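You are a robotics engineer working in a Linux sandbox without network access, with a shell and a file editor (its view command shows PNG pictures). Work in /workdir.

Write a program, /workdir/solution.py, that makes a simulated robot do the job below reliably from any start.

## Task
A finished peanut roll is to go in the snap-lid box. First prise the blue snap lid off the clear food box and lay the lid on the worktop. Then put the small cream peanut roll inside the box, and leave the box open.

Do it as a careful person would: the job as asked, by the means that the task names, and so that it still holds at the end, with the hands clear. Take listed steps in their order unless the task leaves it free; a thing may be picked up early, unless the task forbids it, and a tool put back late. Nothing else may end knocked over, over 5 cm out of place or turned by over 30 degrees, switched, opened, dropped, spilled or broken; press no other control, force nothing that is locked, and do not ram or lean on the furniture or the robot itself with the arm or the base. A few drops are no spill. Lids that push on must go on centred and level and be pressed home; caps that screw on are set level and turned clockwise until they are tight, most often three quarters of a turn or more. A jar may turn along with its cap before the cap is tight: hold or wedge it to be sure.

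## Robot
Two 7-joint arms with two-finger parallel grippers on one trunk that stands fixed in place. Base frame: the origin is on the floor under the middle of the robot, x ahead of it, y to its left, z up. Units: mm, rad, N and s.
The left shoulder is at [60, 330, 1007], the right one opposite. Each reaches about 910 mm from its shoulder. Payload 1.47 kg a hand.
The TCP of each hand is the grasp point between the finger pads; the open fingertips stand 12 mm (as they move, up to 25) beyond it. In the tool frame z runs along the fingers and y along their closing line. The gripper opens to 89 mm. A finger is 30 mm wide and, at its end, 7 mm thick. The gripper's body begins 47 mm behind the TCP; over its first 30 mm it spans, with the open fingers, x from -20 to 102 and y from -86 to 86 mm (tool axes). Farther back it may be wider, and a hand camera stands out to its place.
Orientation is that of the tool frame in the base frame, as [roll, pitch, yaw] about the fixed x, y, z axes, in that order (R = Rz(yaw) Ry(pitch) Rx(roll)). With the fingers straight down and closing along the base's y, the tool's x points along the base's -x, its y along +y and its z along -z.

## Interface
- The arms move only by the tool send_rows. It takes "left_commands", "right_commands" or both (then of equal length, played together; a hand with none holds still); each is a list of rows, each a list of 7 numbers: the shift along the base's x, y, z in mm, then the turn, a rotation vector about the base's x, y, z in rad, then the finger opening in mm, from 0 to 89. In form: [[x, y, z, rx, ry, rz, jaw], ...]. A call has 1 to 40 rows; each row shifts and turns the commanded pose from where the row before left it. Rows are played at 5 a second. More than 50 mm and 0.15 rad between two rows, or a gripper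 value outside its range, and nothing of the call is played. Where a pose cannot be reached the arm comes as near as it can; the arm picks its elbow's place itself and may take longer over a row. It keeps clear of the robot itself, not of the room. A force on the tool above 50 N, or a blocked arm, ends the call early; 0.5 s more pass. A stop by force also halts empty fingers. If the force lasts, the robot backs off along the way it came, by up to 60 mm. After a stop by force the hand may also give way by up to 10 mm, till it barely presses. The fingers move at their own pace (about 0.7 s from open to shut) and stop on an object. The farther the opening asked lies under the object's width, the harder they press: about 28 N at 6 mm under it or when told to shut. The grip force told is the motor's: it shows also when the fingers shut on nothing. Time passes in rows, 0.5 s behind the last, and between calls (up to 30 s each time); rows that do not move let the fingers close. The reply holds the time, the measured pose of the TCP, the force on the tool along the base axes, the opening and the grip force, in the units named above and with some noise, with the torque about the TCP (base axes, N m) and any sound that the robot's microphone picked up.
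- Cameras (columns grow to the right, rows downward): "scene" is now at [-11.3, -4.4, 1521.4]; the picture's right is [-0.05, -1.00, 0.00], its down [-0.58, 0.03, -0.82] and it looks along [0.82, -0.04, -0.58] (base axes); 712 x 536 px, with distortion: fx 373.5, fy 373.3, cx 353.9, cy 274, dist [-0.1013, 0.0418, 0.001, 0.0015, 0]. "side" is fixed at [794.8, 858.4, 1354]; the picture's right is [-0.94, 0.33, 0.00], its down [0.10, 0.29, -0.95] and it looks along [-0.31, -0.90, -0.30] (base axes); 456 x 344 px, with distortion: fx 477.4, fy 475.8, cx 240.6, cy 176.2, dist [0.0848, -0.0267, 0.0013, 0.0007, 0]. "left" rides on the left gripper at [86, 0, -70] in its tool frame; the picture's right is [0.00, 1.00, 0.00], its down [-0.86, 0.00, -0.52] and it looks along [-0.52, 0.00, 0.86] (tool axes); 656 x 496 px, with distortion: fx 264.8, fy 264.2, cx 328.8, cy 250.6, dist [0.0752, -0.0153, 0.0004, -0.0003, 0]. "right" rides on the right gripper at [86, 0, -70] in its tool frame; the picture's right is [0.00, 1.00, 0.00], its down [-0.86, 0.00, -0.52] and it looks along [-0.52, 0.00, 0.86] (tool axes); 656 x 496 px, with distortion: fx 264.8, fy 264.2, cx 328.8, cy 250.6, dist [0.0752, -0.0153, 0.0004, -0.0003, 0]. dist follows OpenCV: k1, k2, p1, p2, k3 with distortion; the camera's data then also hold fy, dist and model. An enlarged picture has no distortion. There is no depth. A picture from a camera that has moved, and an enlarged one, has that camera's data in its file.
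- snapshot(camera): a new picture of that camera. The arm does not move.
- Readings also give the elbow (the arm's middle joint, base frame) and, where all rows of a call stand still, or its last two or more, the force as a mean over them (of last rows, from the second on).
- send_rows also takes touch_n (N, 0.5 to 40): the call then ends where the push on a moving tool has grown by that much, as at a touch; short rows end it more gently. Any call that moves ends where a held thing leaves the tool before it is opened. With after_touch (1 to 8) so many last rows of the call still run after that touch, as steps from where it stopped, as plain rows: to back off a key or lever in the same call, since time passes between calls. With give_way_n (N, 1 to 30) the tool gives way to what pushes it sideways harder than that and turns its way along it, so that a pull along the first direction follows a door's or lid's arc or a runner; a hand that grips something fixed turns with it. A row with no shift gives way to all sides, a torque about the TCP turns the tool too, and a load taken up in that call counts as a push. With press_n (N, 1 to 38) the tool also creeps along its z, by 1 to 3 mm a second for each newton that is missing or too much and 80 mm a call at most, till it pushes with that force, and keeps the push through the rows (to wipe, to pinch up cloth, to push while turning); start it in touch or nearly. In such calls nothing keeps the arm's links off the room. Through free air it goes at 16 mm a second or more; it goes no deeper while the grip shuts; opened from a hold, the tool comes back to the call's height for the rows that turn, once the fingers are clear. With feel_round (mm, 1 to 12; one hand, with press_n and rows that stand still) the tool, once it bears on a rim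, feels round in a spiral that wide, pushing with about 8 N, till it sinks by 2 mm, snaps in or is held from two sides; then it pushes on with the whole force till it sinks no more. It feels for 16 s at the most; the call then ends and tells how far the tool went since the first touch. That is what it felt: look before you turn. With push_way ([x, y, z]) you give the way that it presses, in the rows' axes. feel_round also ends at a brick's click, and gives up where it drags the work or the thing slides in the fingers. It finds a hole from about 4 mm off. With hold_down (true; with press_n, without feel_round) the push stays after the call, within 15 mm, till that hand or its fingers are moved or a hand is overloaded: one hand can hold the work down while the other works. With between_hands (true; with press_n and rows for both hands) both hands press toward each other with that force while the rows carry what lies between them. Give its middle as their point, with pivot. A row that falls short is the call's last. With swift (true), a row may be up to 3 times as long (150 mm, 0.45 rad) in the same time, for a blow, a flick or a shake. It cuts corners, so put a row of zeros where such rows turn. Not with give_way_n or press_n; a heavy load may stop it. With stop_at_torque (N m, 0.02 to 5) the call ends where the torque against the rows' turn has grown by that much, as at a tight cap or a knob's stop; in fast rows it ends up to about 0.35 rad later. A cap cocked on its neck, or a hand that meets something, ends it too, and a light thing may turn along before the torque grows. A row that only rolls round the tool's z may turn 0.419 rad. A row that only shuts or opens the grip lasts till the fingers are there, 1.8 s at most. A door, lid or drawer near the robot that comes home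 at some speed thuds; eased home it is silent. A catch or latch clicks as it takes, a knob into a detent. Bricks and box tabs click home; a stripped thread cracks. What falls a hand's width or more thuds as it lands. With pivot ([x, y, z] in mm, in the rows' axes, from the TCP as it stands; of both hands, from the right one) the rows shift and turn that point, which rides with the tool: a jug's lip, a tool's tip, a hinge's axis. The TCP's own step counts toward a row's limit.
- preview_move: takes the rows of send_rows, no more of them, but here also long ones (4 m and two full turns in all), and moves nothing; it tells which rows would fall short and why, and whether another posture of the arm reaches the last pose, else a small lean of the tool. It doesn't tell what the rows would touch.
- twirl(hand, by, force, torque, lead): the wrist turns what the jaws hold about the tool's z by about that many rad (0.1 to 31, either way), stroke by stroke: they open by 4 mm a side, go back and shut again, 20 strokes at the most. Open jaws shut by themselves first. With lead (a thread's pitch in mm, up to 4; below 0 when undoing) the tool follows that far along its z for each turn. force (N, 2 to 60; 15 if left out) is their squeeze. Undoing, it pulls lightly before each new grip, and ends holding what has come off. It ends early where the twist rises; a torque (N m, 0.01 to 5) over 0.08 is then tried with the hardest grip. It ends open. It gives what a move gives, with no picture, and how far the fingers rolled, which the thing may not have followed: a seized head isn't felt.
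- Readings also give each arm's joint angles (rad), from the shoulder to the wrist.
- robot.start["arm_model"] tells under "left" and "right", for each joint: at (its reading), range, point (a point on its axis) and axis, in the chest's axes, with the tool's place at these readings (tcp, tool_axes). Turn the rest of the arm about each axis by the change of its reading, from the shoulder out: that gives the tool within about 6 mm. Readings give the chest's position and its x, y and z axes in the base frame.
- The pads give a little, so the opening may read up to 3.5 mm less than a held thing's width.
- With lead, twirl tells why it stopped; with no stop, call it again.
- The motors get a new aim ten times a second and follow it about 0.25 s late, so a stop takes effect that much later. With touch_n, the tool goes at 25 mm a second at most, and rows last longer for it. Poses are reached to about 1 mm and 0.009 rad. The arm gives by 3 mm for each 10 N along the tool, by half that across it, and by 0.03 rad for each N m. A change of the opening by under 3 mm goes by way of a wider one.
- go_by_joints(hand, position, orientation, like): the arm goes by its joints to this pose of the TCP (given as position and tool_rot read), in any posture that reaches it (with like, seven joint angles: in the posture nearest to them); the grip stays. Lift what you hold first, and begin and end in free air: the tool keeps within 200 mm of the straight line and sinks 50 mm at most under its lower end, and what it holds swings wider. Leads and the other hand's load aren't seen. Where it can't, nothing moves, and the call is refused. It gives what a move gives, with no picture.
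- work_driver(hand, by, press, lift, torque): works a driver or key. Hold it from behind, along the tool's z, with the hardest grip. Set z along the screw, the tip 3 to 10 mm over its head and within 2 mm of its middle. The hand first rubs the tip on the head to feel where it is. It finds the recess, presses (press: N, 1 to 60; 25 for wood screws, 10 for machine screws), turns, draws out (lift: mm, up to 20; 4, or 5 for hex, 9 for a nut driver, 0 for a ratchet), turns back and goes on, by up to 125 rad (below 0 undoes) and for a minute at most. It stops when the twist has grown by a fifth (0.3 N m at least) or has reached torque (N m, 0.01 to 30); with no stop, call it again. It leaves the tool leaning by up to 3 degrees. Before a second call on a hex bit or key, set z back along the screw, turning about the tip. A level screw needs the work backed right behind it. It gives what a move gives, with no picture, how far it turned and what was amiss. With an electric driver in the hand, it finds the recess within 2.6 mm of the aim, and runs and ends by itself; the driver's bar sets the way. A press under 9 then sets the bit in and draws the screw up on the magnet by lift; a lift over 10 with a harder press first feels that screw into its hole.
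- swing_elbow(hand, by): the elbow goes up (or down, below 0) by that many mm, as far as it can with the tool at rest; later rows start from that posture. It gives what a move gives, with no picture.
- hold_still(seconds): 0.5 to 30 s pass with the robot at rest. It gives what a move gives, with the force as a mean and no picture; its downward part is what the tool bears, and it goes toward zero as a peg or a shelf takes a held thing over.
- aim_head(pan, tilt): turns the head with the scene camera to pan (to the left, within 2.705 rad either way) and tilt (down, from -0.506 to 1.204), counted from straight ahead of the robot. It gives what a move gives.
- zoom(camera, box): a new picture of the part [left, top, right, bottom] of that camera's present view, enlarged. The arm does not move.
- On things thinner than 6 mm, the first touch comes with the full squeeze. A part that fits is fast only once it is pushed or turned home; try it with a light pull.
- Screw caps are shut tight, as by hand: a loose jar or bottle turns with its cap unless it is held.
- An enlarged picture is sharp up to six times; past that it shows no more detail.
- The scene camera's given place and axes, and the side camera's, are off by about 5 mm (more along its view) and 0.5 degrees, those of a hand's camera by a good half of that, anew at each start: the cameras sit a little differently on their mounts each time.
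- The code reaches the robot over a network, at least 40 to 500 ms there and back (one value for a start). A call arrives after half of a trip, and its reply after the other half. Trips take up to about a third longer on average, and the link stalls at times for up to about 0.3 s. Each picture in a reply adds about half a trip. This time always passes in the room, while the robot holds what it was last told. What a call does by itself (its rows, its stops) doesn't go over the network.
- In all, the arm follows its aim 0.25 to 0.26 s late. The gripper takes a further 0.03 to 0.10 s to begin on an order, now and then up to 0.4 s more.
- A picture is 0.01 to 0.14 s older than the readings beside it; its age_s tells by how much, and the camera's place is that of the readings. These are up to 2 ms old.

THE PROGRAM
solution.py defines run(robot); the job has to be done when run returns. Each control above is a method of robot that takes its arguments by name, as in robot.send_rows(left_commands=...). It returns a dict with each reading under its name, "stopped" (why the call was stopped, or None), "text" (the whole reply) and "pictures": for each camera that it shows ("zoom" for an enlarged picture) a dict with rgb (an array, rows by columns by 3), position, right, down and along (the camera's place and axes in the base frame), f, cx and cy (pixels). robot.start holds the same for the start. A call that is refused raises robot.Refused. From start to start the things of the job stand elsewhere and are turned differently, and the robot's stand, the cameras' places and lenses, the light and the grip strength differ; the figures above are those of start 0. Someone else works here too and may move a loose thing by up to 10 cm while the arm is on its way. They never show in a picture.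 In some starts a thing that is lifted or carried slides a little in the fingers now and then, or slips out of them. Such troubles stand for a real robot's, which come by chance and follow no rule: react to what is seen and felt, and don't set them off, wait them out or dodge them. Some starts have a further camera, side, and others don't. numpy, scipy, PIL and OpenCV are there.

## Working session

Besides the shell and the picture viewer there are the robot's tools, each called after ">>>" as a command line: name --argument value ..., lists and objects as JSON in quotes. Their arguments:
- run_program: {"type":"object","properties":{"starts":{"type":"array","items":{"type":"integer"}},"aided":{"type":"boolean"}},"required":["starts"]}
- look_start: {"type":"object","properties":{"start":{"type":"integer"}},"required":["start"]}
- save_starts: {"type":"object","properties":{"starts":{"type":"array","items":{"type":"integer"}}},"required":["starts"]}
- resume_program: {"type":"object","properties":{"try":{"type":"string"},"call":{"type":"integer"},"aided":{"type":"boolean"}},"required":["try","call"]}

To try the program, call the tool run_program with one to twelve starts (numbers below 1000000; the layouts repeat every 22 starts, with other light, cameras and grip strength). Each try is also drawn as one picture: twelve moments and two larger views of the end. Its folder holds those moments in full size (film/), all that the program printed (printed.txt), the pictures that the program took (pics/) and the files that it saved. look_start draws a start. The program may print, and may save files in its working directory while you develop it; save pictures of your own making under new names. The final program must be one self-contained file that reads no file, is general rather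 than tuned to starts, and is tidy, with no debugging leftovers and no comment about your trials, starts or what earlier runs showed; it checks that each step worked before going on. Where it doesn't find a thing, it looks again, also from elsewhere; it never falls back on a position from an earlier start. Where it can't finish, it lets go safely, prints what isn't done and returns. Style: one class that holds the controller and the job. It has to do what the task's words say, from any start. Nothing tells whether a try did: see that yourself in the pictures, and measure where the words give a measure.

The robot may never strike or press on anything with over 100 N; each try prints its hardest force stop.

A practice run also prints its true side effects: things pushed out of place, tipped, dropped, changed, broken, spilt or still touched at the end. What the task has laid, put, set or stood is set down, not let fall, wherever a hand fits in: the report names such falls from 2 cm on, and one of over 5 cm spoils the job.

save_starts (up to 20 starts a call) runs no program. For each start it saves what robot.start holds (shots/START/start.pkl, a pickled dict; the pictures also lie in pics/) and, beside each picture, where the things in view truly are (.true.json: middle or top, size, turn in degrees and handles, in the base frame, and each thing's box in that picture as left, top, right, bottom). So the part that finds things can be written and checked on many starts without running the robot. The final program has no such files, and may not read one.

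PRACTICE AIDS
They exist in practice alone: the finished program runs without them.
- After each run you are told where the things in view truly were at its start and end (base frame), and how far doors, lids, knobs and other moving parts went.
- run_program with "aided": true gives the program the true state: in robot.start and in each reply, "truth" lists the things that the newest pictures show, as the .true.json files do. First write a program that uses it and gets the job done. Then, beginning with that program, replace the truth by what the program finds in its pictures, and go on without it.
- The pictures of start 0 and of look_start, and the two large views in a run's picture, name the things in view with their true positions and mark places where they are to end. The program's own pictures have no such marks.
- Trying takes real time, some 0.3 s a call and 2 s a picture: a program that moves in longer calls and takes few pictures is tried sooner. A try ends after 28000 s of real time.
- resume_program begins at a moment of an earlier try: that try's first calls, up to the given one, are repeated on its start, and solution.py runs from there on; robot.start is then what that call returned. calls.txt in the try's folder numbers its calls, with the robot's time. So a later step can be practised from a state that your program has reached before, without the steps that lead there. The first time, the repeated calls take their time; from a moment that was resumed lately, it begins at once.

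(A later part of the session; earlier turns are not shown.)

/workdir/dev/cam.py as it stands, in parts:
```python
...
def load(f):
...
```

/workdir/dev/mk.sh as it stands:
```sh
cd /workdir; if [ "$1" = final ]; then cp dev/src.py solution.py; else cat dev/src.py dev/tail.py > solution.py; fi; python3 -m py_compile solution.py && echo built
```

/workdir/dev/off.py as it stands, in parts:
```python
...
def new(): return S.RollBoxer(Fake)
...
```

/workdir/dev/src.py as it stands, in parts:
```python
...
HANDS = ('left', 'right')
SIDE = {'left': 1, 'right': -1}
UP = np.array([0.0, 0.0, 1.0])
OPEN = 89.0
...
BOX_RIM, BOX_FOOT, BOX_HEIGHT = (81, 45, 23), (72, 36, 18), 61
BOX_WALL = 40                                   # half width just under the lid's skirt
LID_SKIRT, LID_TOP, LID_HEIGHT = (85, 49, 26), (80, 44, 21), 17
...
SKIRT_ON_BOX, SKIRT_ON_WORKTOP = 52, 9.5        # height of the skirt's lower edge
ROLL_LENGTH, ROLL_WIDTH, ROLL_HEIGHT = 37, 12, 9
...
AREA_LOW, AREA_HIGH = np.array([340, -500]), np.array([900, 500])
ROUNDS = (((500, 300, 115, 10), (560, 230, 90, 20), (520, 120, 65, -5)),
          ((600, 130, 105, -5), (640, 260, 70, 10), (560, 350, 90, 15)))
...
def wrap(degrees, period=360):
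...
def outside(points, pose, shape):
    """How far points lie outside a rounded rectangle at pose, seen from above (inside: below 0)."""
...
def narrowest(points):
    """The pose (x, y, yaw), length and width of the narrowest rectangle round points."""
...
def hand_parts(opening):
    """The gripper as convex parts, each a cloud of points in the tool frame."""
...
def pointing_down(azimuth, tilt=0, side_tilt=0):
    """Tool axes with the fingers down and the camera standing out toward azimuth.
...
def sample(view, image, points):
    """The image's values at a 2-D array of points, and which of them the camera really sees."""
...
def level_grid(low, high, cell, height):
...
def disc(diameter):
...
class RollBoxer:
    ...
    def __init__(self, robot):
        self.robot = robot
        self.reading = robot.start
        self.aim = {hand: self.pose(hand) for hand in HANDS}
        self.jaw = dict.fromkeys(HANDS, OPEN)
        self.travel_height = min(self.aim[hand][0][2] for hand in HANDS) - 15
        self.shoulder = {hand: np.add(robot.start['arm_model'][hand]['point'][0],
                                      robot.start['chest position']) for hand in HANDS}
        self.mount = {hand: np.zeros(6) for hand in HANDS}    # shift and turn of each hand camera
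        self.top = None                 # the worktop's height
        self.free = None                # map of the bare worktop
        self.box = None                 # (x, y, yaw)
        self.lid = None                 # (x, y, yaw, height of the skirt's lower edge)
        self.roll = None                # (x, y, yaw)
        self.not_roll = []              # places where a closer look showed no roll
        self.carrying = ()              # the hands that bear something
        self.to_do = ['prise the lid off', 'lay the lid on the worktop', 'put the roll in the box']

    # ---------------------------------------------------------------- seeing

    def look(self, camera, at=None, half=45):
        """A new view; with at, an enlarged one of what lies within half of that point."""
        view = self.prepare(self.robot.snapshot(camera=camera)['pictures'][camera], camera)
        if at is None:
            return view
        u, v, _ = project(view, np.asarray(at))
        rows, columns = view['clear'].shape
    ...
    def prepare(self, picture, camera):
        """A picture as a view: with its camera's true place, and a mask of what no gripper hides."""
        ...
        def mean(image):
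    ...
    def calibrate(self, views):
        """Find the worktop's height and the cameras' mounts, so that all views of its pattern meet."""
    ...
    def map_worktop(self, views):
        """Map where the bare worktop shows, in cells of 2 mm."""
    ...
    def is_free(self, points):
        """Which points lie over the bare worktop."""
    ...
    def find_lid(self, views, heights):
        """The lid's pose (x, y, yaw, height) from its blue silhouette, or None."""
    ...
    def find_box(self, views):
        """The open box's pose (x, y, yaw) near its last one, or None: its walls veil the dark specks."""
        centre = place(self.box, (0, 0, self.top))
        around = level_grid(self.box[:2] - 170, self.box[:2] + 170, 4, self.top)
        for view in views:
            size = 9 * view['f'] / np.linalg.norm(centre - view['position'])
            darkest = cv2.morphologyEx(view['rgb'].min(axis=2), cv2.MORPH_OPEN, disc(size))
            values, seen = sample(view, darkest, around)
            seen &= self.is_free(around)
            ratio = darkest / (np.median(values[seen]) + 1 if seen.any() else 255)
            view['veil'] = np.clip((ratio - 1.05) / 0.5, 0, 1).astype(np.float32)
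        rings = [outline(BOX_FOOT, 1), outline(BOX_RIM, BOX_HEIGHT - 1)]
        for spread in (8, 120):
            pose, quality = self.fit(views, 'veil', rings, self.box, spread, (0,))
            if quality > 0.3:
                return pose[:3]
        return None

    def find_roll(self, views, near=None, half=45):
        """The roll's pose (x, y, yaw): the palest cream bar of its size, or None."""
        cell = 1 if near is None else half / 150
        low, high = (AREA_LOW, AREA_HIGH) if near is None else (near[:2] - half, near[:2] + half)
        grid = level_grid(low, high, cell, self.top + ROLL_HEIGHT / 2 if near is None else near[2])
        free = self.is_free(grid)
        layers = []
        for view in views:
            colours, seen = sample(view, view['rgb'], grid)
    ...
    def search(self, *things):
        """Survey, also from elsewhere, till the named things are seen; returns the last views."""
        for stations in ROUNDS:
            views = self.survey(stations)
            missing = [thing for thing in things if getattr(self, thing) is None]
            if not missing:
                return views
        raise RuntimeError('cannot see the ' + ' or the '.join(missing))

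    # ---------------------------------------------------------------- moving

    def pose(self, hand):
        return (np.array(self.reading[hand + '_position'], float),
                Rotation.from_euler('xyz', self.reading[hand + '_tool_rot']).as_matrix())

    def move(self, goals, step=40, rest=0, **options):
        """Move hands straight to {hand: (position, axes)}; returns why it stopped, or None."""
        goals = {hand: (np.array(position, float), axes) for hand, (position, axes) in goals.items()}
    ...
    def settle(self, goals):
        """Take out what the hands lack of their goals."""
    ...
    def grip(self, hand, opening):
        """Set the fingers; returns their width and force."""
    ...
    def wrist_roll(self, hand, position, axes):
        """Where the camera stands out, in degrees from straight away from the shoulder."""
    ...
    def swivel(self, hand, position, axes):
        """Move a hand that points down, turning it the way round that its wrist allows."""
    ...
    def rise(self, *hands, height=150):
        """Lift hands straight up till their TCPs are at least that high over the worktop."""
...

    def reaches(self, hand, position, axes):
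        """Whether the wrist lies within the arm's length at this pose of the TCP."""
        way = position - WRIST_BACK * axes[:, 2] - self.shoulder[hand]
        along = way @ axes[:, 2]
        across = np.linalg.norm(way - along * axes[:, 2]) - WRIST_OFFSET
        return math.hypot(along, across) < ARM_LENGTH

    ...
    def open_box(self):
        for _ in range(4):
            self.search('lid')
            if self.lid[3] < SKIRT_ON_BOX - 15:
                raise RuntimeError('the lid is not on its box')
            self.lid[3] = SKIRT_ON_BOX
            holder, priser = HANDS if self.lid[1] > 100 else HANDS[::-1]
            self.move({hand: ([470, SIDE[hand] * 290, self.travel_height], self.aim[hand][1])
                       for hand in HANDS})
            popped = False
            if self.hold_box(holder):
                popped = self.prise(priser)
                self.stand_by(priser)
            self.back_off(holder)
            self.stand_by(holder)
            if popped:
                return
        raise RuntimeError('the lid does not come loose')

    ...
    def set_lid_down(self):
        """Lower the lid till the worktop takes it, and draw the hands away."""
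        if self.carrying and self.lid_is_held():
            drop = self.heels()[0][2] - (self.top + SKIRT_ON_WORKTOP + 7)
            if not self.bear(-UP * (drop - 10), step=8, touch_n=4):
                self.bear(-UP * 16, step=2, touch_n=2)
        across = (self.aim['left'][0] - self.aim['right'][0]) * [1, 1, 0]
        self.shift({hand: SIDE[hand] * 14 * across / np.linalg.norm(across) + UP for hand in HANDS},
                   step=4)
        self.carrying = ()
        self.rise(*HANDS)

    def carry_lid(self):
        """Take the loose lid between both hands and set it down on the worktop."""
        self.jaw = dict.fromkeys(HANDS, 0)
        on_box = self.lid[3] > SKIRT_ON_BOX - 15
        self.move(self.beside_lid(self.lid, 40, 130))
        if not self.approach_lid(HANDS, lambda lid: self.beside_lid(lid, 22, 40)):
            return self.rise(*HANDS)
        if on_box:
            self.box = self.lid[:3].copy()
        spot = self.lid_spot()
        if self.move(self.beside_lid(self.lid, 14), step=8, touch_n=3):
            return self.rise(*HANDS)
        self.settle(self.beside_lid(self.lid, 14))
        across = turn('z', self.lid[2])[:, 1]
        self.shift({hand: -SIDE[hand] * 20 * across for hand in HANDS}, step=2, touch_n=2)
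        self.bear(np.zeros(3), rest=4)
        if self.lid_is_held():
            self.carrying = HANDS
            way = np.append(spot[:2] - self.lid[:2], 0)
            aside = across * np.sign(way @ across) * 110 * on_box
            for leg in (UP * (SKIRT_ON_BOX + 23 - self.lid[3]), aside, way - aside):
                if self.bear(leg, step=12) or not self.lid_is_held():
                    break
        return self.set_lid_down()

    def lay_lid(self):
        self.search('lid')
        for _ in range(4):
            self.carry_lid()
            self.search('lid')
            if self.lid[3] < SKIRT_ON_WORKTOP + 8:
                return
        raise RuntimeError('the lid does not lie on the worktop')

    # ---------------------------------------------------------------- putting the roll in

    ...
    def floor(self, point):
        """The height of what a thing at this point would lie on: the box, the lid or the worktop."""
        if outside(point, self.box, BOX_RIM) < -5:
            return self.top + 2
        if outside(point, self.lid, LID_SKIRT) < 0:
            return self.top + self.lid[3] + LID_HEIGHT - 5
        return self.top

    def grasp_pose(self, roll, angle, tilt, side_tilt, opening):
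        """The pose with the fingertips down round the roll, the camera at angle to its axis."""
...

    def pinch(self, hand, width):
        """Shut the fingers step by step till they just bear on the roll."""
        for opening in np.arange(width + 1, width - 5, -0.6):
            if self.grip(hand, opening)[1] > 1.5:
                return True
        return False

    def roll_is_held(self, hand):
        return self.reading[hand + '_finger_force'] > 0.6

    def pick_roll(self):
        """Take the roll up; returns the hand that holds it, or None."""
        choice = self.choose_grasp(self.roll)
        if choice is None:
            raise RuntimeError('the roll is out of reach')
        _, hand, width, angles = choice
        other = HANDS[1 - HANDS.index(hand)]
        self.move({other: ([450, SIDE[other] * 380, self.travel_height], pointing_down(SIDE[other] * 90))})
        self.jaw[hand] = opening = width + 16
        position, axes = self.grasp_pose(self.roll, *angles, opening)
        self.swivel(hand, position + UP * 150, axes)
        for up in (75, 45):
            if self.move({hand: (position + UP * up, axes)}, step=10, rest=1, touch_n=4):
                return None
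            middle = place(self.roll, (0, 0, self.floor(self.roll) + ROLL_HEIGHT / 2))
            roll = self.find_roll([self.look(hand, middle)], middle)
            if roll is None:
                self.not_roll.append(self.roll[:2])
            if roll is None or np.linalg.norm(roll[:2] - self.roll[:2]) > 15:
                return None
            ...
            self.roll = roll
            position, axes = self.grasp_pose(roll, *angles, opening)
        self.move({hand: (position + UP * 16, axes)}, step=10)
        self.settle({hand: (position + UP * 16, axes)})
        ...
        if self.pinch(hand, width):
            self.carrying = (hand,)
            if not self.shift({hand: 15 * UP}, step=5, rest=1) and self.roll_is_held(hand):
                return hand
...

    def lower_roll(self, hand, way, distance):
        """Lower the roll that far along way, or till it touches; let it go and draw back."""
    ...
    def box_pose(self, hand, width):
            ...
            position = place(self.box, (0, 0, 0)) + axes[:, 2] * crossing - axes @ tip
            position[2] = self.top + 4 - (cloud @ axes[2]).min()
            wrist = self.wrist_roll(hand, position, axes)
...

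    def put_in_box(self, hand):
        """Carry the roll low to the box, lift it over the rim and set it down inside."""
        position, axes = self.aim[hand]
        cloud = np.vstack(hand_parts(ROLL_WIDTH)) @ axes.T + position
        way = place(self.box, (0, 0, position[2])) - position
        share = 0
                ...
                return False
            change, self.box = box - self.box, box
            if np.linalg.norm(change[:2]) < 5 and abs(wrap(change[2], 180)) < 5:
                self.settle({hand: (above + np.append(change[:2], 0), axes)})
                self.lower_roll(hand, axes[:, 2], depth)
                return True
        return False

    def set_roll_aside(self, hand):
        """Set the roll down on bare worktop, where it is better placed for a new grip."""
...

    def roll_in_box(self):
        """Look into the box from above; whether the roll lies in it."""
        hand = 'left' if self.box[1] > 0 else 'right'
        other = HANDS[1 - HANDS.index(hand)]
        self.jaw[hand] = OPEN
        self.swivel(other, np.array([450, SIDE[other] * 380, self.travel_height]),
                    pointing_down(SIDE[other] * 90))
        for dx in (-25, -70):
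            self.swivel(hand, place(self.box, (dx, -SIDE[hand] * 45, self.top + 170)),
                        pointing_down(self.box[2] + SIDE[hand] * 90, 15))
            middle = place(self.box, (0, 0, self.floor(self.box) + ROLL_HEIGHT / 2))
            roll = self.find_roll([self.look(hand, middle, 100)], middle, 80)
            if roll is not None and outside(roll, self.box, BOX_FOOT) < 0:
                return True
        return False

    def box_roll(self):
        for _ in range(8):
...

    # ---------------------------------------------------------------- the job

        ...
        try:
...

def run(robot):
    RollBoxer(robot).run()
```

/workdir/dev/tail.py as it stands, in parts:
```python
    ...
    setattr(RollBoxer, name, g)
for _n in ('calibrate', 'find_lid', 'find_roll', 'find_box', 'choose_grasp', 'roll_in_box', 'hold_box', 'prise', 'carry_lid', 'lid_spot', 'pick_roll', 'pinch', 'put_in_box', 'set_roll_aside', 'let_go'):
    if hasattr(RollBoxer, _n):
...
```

View /workdir/dev/m.jpg

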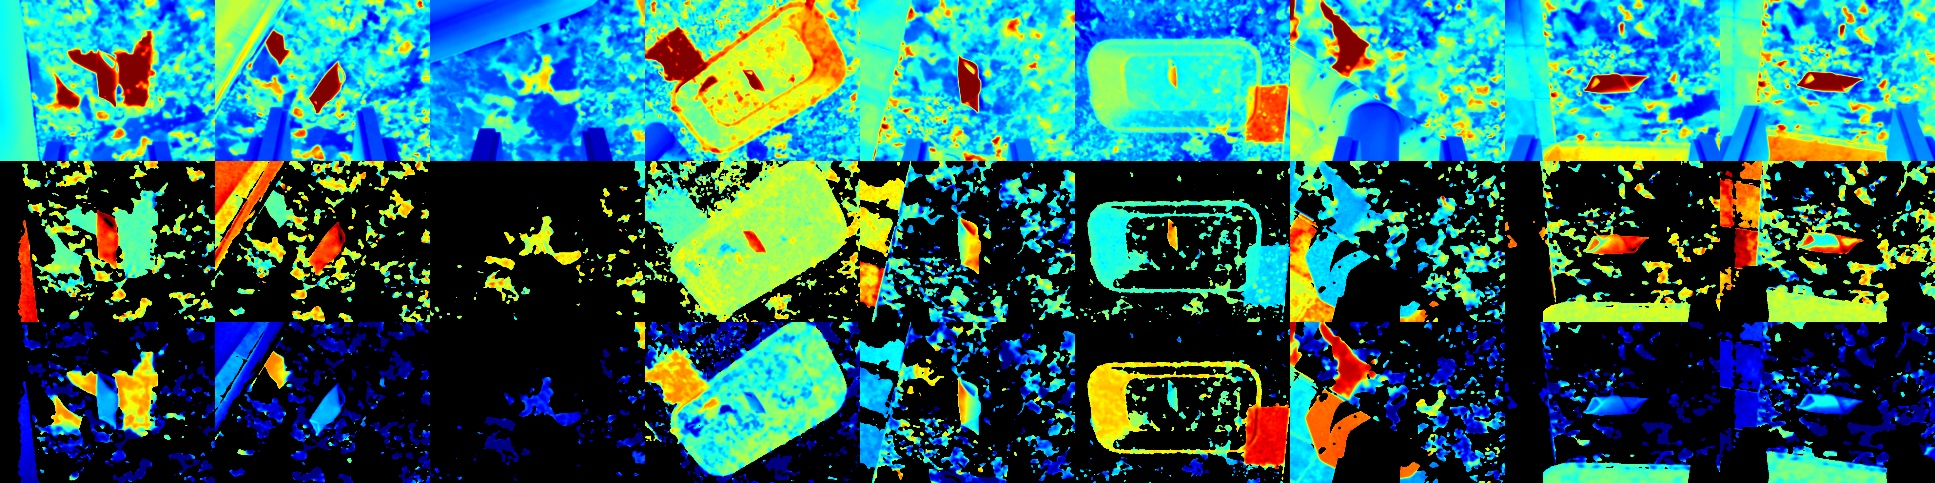

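```bash
cd /workdir && grep -A1 ASK runs/010_start0/printed.txt | grep -v "^--" | paste - - | cut -c1-70; cd dev && python3 - <<'E'
s=open('src.py').read()
def rep(a,b):
    global s
    assert s.count(a)==1,(s.count(a),a)
    s=s.replace(a,b)
def cut(a,b,new):
    global s
    i=s.index(a); j=s.index(b,i); s=s[:i]+new+s[j:]
cut("    def find_roll(self","    # ---------------------------------------------------------------- moving",'''    def pale_spots(self, views):
        """Places on the worktop where two views show something pale and narrow, likeliest first."""
        grid = level_grid(AREA_LOW, AREA_HIGH, 1, self.top + ROLL_HEIGHT / 2)
        free = self.is_free(grid)
        layers = []
        for view in views:
            colours, seen = sample(view, view['rgb'], grid)
            ground = colours[seen & free]
            tone = colours / (ground.mean(axis=0) + 1 if len(ground) else 255)
            layers.append(seen * (tone[..., 1] - 3 * np.maximum(tone[..., 2] - 1.05 * tone[..., 1], 0)))
        pale = cv2.morphologyEx(np.sort(layers, axis=0)[-2].astype(np.float32), cv2.MORPH_OPEN, disc(5))
        score = cv2.GaussianBlur(cv2.morphologyEx(pale, cv2.MORPH_TOPHAT, np.ones((21, 21))), (0, 0), 4)
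        score *= np.minimum(cv2.blur(free.astype(np.float32), (91, 91)) / 0.4, 1)
        spots = []
        while len(spots) < 6 and score.max() > 0.4:
            spots.append(grid[np.unravel_index(score.argmax(), score.shape)])
            score[np.linalg.norm(grid - spots[-1], axis=2) < 30] = 0
        return spots

    def measure_roll(self, view, centre, half):
        """The roll's pose (x, y, yaw) in an enlarged view round centre, or None."""
        cell = 0.4
        grid = level_grid(centre[:2] - half, centre[:2] + half, cell, centre[2])
        colours, seen = sample(view, cv2.GaussianBlur(view['rgb'], (0, 0), 1.0), grid)
        ground = colours[seen & (colours[..., 2] < 1.3 * colours[..., 0])]
        if len(ground) < 1000:
            return None
        red, green, blue = np.moveaxis(colours / (np.median(ground, axis=0) + 1), 2, 0)
        best, found = 0, None
        for layer, level in itertools.product((green, green - 5 * np.maximum(blue - 0.95 * green, 0)),
                                              np.arange(1.15, 3.5, 0.1)):
            bright = (seen & (layer > level)).astype(np.uint8)
            for contour in cv2.findContours(cv2.morphologyEx(bright, cv2.MORPH_OPEN, disc(3)),
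                                            cv2.RETR_LIST, cv2.CHAIN_APPROX_SIMPLE)[0]:
                hull = cv2.convexHull(contour)
                area = cv2.contourArea(hull)
                if not 190 < area * cell ** 2 < 560 or cv2.contourArea(contour) < 0.8 * area:
                    continue
                pose, length, width = narrowest(grid[hull[:, 0, 1], hull[:, 0, 0], :2])
                if abs(length - ROLL_LENGTH) > 8 or abs(width - ROLL_WIDTH - 1) > 5:
                    continue
                mask = cv2.fillConvexPoly(np.zeros_like(bright), hull, 1)
                body, ring = mask > 0, cv2.dilate(mask, disc(6 / cell)) > mask
                contrast = np.median(green[body]) / np.percentile(green[ring], 50)
                body &= colours.max(axis=2) <= max(245, np.percentile(colours.max(axis=2)[body], 20))
                tint = np.median(2 * green[body] / (red[body] + blue[body]))
                quality = contrast * cv2.contourArea(contour) / area
                if contrast > 1.35 and tint > 1.02 and quality > best:
                    best, found = quality, pose
        return found

    def look_for_roll(self, hand, spot, half=45):
        """The roll's pose, if an enlarged view from this hand shows it within half of spot."""
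        centre = np.array([spot[0], spot[1], self.floor(spot) + ROLL_HEIGHT / 2])
        return self.measure_roll(self.look(hand, centre, half), centre, half)

    def inspect(self, spot, half, back):
        """Take a hand high over a spot, that far back from it, and look there for the roll."""
        hand, other = HANDS if spot[1] > 0 else HANDS[::-1]
        self.make_way(other)
        self.jaw[hand] = OPEN
        eye = np.array([np.clip(spot[0] - back, 400, 640), np.clip(spot[1] - SIDE[hand] * 35, -330, 330),
                        self.travel_height])
        self.swivel(hand, eye, pointing_down(SIDE[hand] * 90, 15))
        return self.look_for_roll(hand, spot, half)

    def find_roll(self, views, back):
        """The roll's pose on the worktop, in the box or on the lid, or None."""
        places = [(spot, 45) for spot in self.pale_spots(views)]
        if 'lay the lid on the worktop' not in self.to_do:
            places[2:2] = [(self.box, 85), (self.lid, 85)]
        for spot, half in places:
            roll = self.inspect(spot, half, back)
            if roll is not None:
                return roll
        return None

    def survey(self, stations):
        """Look from above with both hand cameras, and map the worktop; returns the views."""
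        self.jaw = dict.fromkeys(HANDS, OPEN)
        views = []
        for x, y, azimuth, tilt in stations:
            goals = {hand: (np.array([x, SIDE[hand] * y, self.travel_height]),
                            pointing_down(SIDE[hand] * azimuth, tilt)) for hand in HANDS}
            for hand in HANDS:
                if abs(self.wrist_roll(hand, *goals[hand]) - self.wrist_roll(hand, *self.aim[hand])) > 120:
                    self.make_way(hand)
            self.move(goals, rest=1)
            views += [self.look(hand) for hand in HANDS]
        if self.top is None:
            self.calibrate(views)
        if self.top is not None:
            self.map_worktop(views)
        return views

    def take_stock(self, roll_too):
        """Find the lid and the box, and the roll if asked; where one isn't seen, look from elsewhere."""
        missing, self.roll = 'worktop', None
        for stations, back in zip(ROUNDS, (30, 110)):
            views = self.survey(stations)
            if self.top is None:
                continue
            lid = self.find_lid(views, (SKIRT_ON_WORKTOP, SKIRT_ON_BOX))
            if lid is None:
                missing = 'lid'
                continue
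            self.lid = lid
            box = lid[:3].copy() if self.lid_on_box() else self.find_box(views)
            if box is None:
                missing = 'box'
                continue
            self.box, missing = box, None
            if roll_too:
                self.roll = self.find_roll(views, back)
            if self.roll is not None or not roll_too:
                break
        if missing:
            raise RuntimeError(f'cannot see the {missing}')

    def lid_on_box(self):
        return self.lid[3] > SKIRT_ON_BOX - 15

''')
rep("""        self.not_roll = []              # places where a closer look showed no roll
""","")
rep('''        """The open box's pose (x, y, yaw) near its last one, or None: its walls veil the dark specks."""
''','''        """The open box's pose (x, y, yaw) near its last one, or None: its walls veil the dark specks."""
        if self.box is None:
            return None
''')
rep('''    def reaches(self, hand''','''    def make_way(self, hand):
        """Take a hand that points down to its own side, high up."""
        self.swivel(hand, np.array([470, SIDE[hand] * 330, self.travel_height]),
                    pointing_down(SIDE[hand] * 90))

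    def reaches(self, hand''')
rep('''            self.search('lid')
            if self.lid[3] < SKIRT_ON_BOX - 15:
                raise RuntimeError('the lid is not on its box')
''','''            self.take_stock(roll_too=False)
''')
rep("        on_box = self.lid[3] > SKIRT_ON_BOX - 15\n","        on_box = self.lid_on_box()\n")
cut("    def lay_lid(self):","    # ------",'''    def lay_lid(self):
        self.take_stock(roll_too=True)
        for _ in range(4):
            self.carry_lid()
            self.take_stock(roll_too=True)
            if self.lid[3] < SKIRT_ON_WORKTOP + 8:
                return
        raise RuntimeError('the lid does not lie on the worktop')

''')
rep('''        if outside(point, self.box, BOX_RIM) < -5:
            return self.top + 2
        if outside(point, self.lid, LID_SKIRT) < 0:
            return self.top + self.lid[3] + LID_HEIGHT - 5
''','''        if outside(point, self.lid, LID_SKIRT) < 0:
            return self.top + self.lid[3] + LID_HEIGHT - 4
        if outside(point, self.box, BOX_FOOT) < 0:
            return self.top + BOX_FLOOR
''')
rep("BOX_WALL = 40  ","BOX_FLOOR = 4\nBOX_WALL = 40  ")
rep("position[2] = self.top + 4 - (cloud","position[2] = self.top + BOX_FLOOR + 1 - (cloud")
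cut("    def pinch(self","    def pick_roll",'''    def pinch(self, hand, width):
        """Shut the fingers, a little closer each time, till they bear lightly on the roll."""
        enough = 2.0 if width == ROLL_WIDTH else 0.8
        for opening in np.arange(width - 0.5, width - 5, -0.4):
            self.grip(hand, opening + 4)
            if self.grip(hand, opening)[1] > enough:
                return True
        return False

    def roll_is_held(self, hand):
        if self.reading[hand + '_finger_force'] < 0.35:
            self.reading = self.robot.hold_still(seconds=0.5)
        return self.reading[hand + '_finger_force'] >= 0.35

''')
cut("        other = HANDS[1 - HANDS.index(hand)]\n        self.move({other: ([450","        self.move({hand: (position + UP * 16",'''        self.make_way(HANDS[1 - HANDS.index(hand)])
        self.jaw[hand] = opening = width + 16
        position, axes = self.grasp_pose(self.roll, *angles, opening)
        self.swivel(hand, position + UP * 170, axes)
        for up in (80, 45):
            if self.move({hand: (position + UP * up, axes)}, step=10, rest=1, touch_n=4):
                return None
            roll = self.look_for_roll(hand, self.roll)
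            if roll is not None:
                if np.linalg.norm(roll[:2] - self.roll[:2]) > 12:
                    return None
                roll[2] = self.roll[2] + wrap(roll[2] - self.roll[2], 180)
                self.roll = roll
                position, axes = self.grasp_pose(roll, *angles, opening)
        if roll is None and self.look_for_roll(hand, self.roll, 30) is None:
            return None
''')
rep('''            change, self.box = box - self.box, box
            if np.linalg.norm(change[:2]) < 5 and abs(wrap(change[2], 180)) < 5:
                self.settle({hand: (above + np.append(change[:2], 0), axes)})
                self.lower_roll(hand, axes[:, 2], depth)
                return True
''','''            change = box - self.box
            if np.linalg.norm(change[:2]) < 6 and abs(wrap(change[2], 180)) < 6:
                self.settle({hand: (above + np.append(change[:2] / 2, 0), axes)})
                self.lower_roll(hand, axes[:, 2], depth)
                return True
            self.box = box
''')
cut("    def roll_in_box(self):","    # ---------------------------------------------------------------- the job",'''    def roll_in_box(self):
        return self.roll is not None and outside(self.roll, self.box, BOX_FOOT) < 0

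    def box_roll(self):
        for _ in range(8):
            if self.roll is None:
                raise RuntimeError('cannot see the roll')
            hand = self.pick_roll()
            if hand and not (self.jaw[hand] < ROLL_WIDTH and self.put_in_box(hand)):
                self.set_roll_aside(hand)
            self.rise(*HANDS, height=200)
            self.take_stock(roll_too=True)
            if self.roll_in_box():
                return
        raise RuntimeError('the roll does not stay in the fingers')

''')
rep('''        position, axes = self.aim[hand]
        cloud = np.vstack(hand_parts(self.jaw[hand] + 9)) @ axes.T
''','''        if not self.roll_is_held(hand):
            self.carrying = ()
            return
        position, axes = self.aim[hand]
        cloud = np.vstack(hand_parts(self.jaw[hand] + 9)) @ axes.T
''')
rep("""                self.rise(*HANDS)
        except self.robot.Refused as refusal""","""                self.rise(*HANDS, height=self.travel_height - self.top)
        except self.robot.Refused as refusal""")
rep('''        if 'lay the lid on the worktop' not in self.to_do:
            places[2:2] = [(self.box, 85), (self.lid, 85)]
''','''        if self.roll_was_taken:
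            places = [(self.box, 85), *places[:3], (self.lid, 85), *places[3:]]
''')
rep("""        self.carrying = ()              #""","""        self.roll_was_taken = False
        self.carrying = ()              #""")
rep("""            self.carrying = (hand,)
""","""            self.carrying, self.roll_was_taken = (hand,), True
""")
open('src.py','w').write(s)
t=open('tail.py').read()
t=t.replace("'choose_grasp', 'roll_in_box',","'choose_grasp', 'measure_roll', 'pale_spots',")
t=t.replace("def run(robot):","""import pickle as _pk
def _small(v):
    return {k: (x.astype(np.uint8) if k == 'rgb' else x) for k, x in v.items() if k not in ('grain', 'blue', 'veil')}
def _keep(name):
    f = getattr(RollBoxer, name)
    def g(self, v, *a):
        st = {k: getattr(self, k) for k in ('top', 'free', 'box', 'lid', 'roll')}
        r = f(self, v, *a)
        _pk.dump(dict(v=[_small(x) for x in v] if isinstance(v, list) else _small(v), a=a, r=r, st=st, truth=dict(self.robot.seen)), open(f'{name}_{self.robot.n:03d}.pkl', 'wb'))
        return r
    setattr(RollBoxer, name, g)
for _n in ('measure_roll', 'find_box'):
    _keep(_n)
def run(robot):""")
open('tail.py','w').write(t)
E
sh mk.sh; cat > t10.py <<'E'
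from off import *
from src import *
b=new()
for s in (2,0,17):
    for f in sorted(glob.glob(f'/workdir/runs/013_start{s}/pics/*zoom.png')):
        v=b.prepare(load(f),'zoom'); v['clear'][2:-2,2:-2]=1; H,W=v['clear'].shape
        d=v['along']+(W/2-v['cx'])/v['f']*v['right']+(H/2-v['cy'])/v['f']*v['down']; c=v['position']+d*(875-v['position'][2])/d[2]
        t=time.time(); r=b.measure_roll(v,c,45); print(s,f[-12:-9],None if r is None else r.round(1).tolist(),round(time.time()-t,1),end=' | ')
    print()
E
python3 t10.py
```

```text
ASK 18 17.7 0.1	   then 17.7 0.0
ASK 14 13.4 0.0	   then 13.4 0.1
ASK 13 12.7 0.1	   then 12.7 0.1
ASK 12 11.6 0.1	   then 11.6 0.0
ASK 11 11.3 0.4	   then 11.3 0.9
ASK 10 8.9 6.4	   then 8.9 7.1
ASK 9 9.0 7.8	   then 9.0 7.8
ASK 8 8.5 8.5	   then 8.5 8.3
ASK 7 7.7 10.7	   then 7.7 10.1
ASK 6 6.7 11.9	   then 6.7 11.9
built
2 122 [699.4, 323.1, 0.0] 0.2 | 2 126 [700.9, 322.7, 0.0] 0.5 | 2 160 None 0.0 | 2 163 None 0.1 | 2 207 [698.4, 322.6, 0.0] 0.2 | 2 210 [699.7, 322.2, 0.0] 0.5 | 2 240 [650.3, 43.0, -90.0] 0.2 | 
0 114 [510.3, 70.3, -66.0] 0.4 | 0 118 [510.2, 70.1, -66.0] 0.4 | 0 149 [612.7, -187.4, -90.0] 0.2 | 0 152 [613.2, -184.2, -90.0] 0.1 | 0 168 None 0.1 | 0 185 None 0.0 | 0 201 None 0.0 | 0 218 [612.2, -182.7, -90.0] 0.1 | 0 234 None 0.0 | 0 266 None 0.1 | 
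17 114 [507.6, 33.9, 4.0] 0.4 | 17 118 [508.0, 33.9, 0.0] 0.4 | 17 152 [509.6, 34.3, 6.0] 0.3 | 17 155 [510.1, 34.5, 0.0] 0.3 | 17 172 None 0.2 | 17 189 None 0.1 | 17 222 [460.0, -217.5, -13.0] 0.2 | 
```

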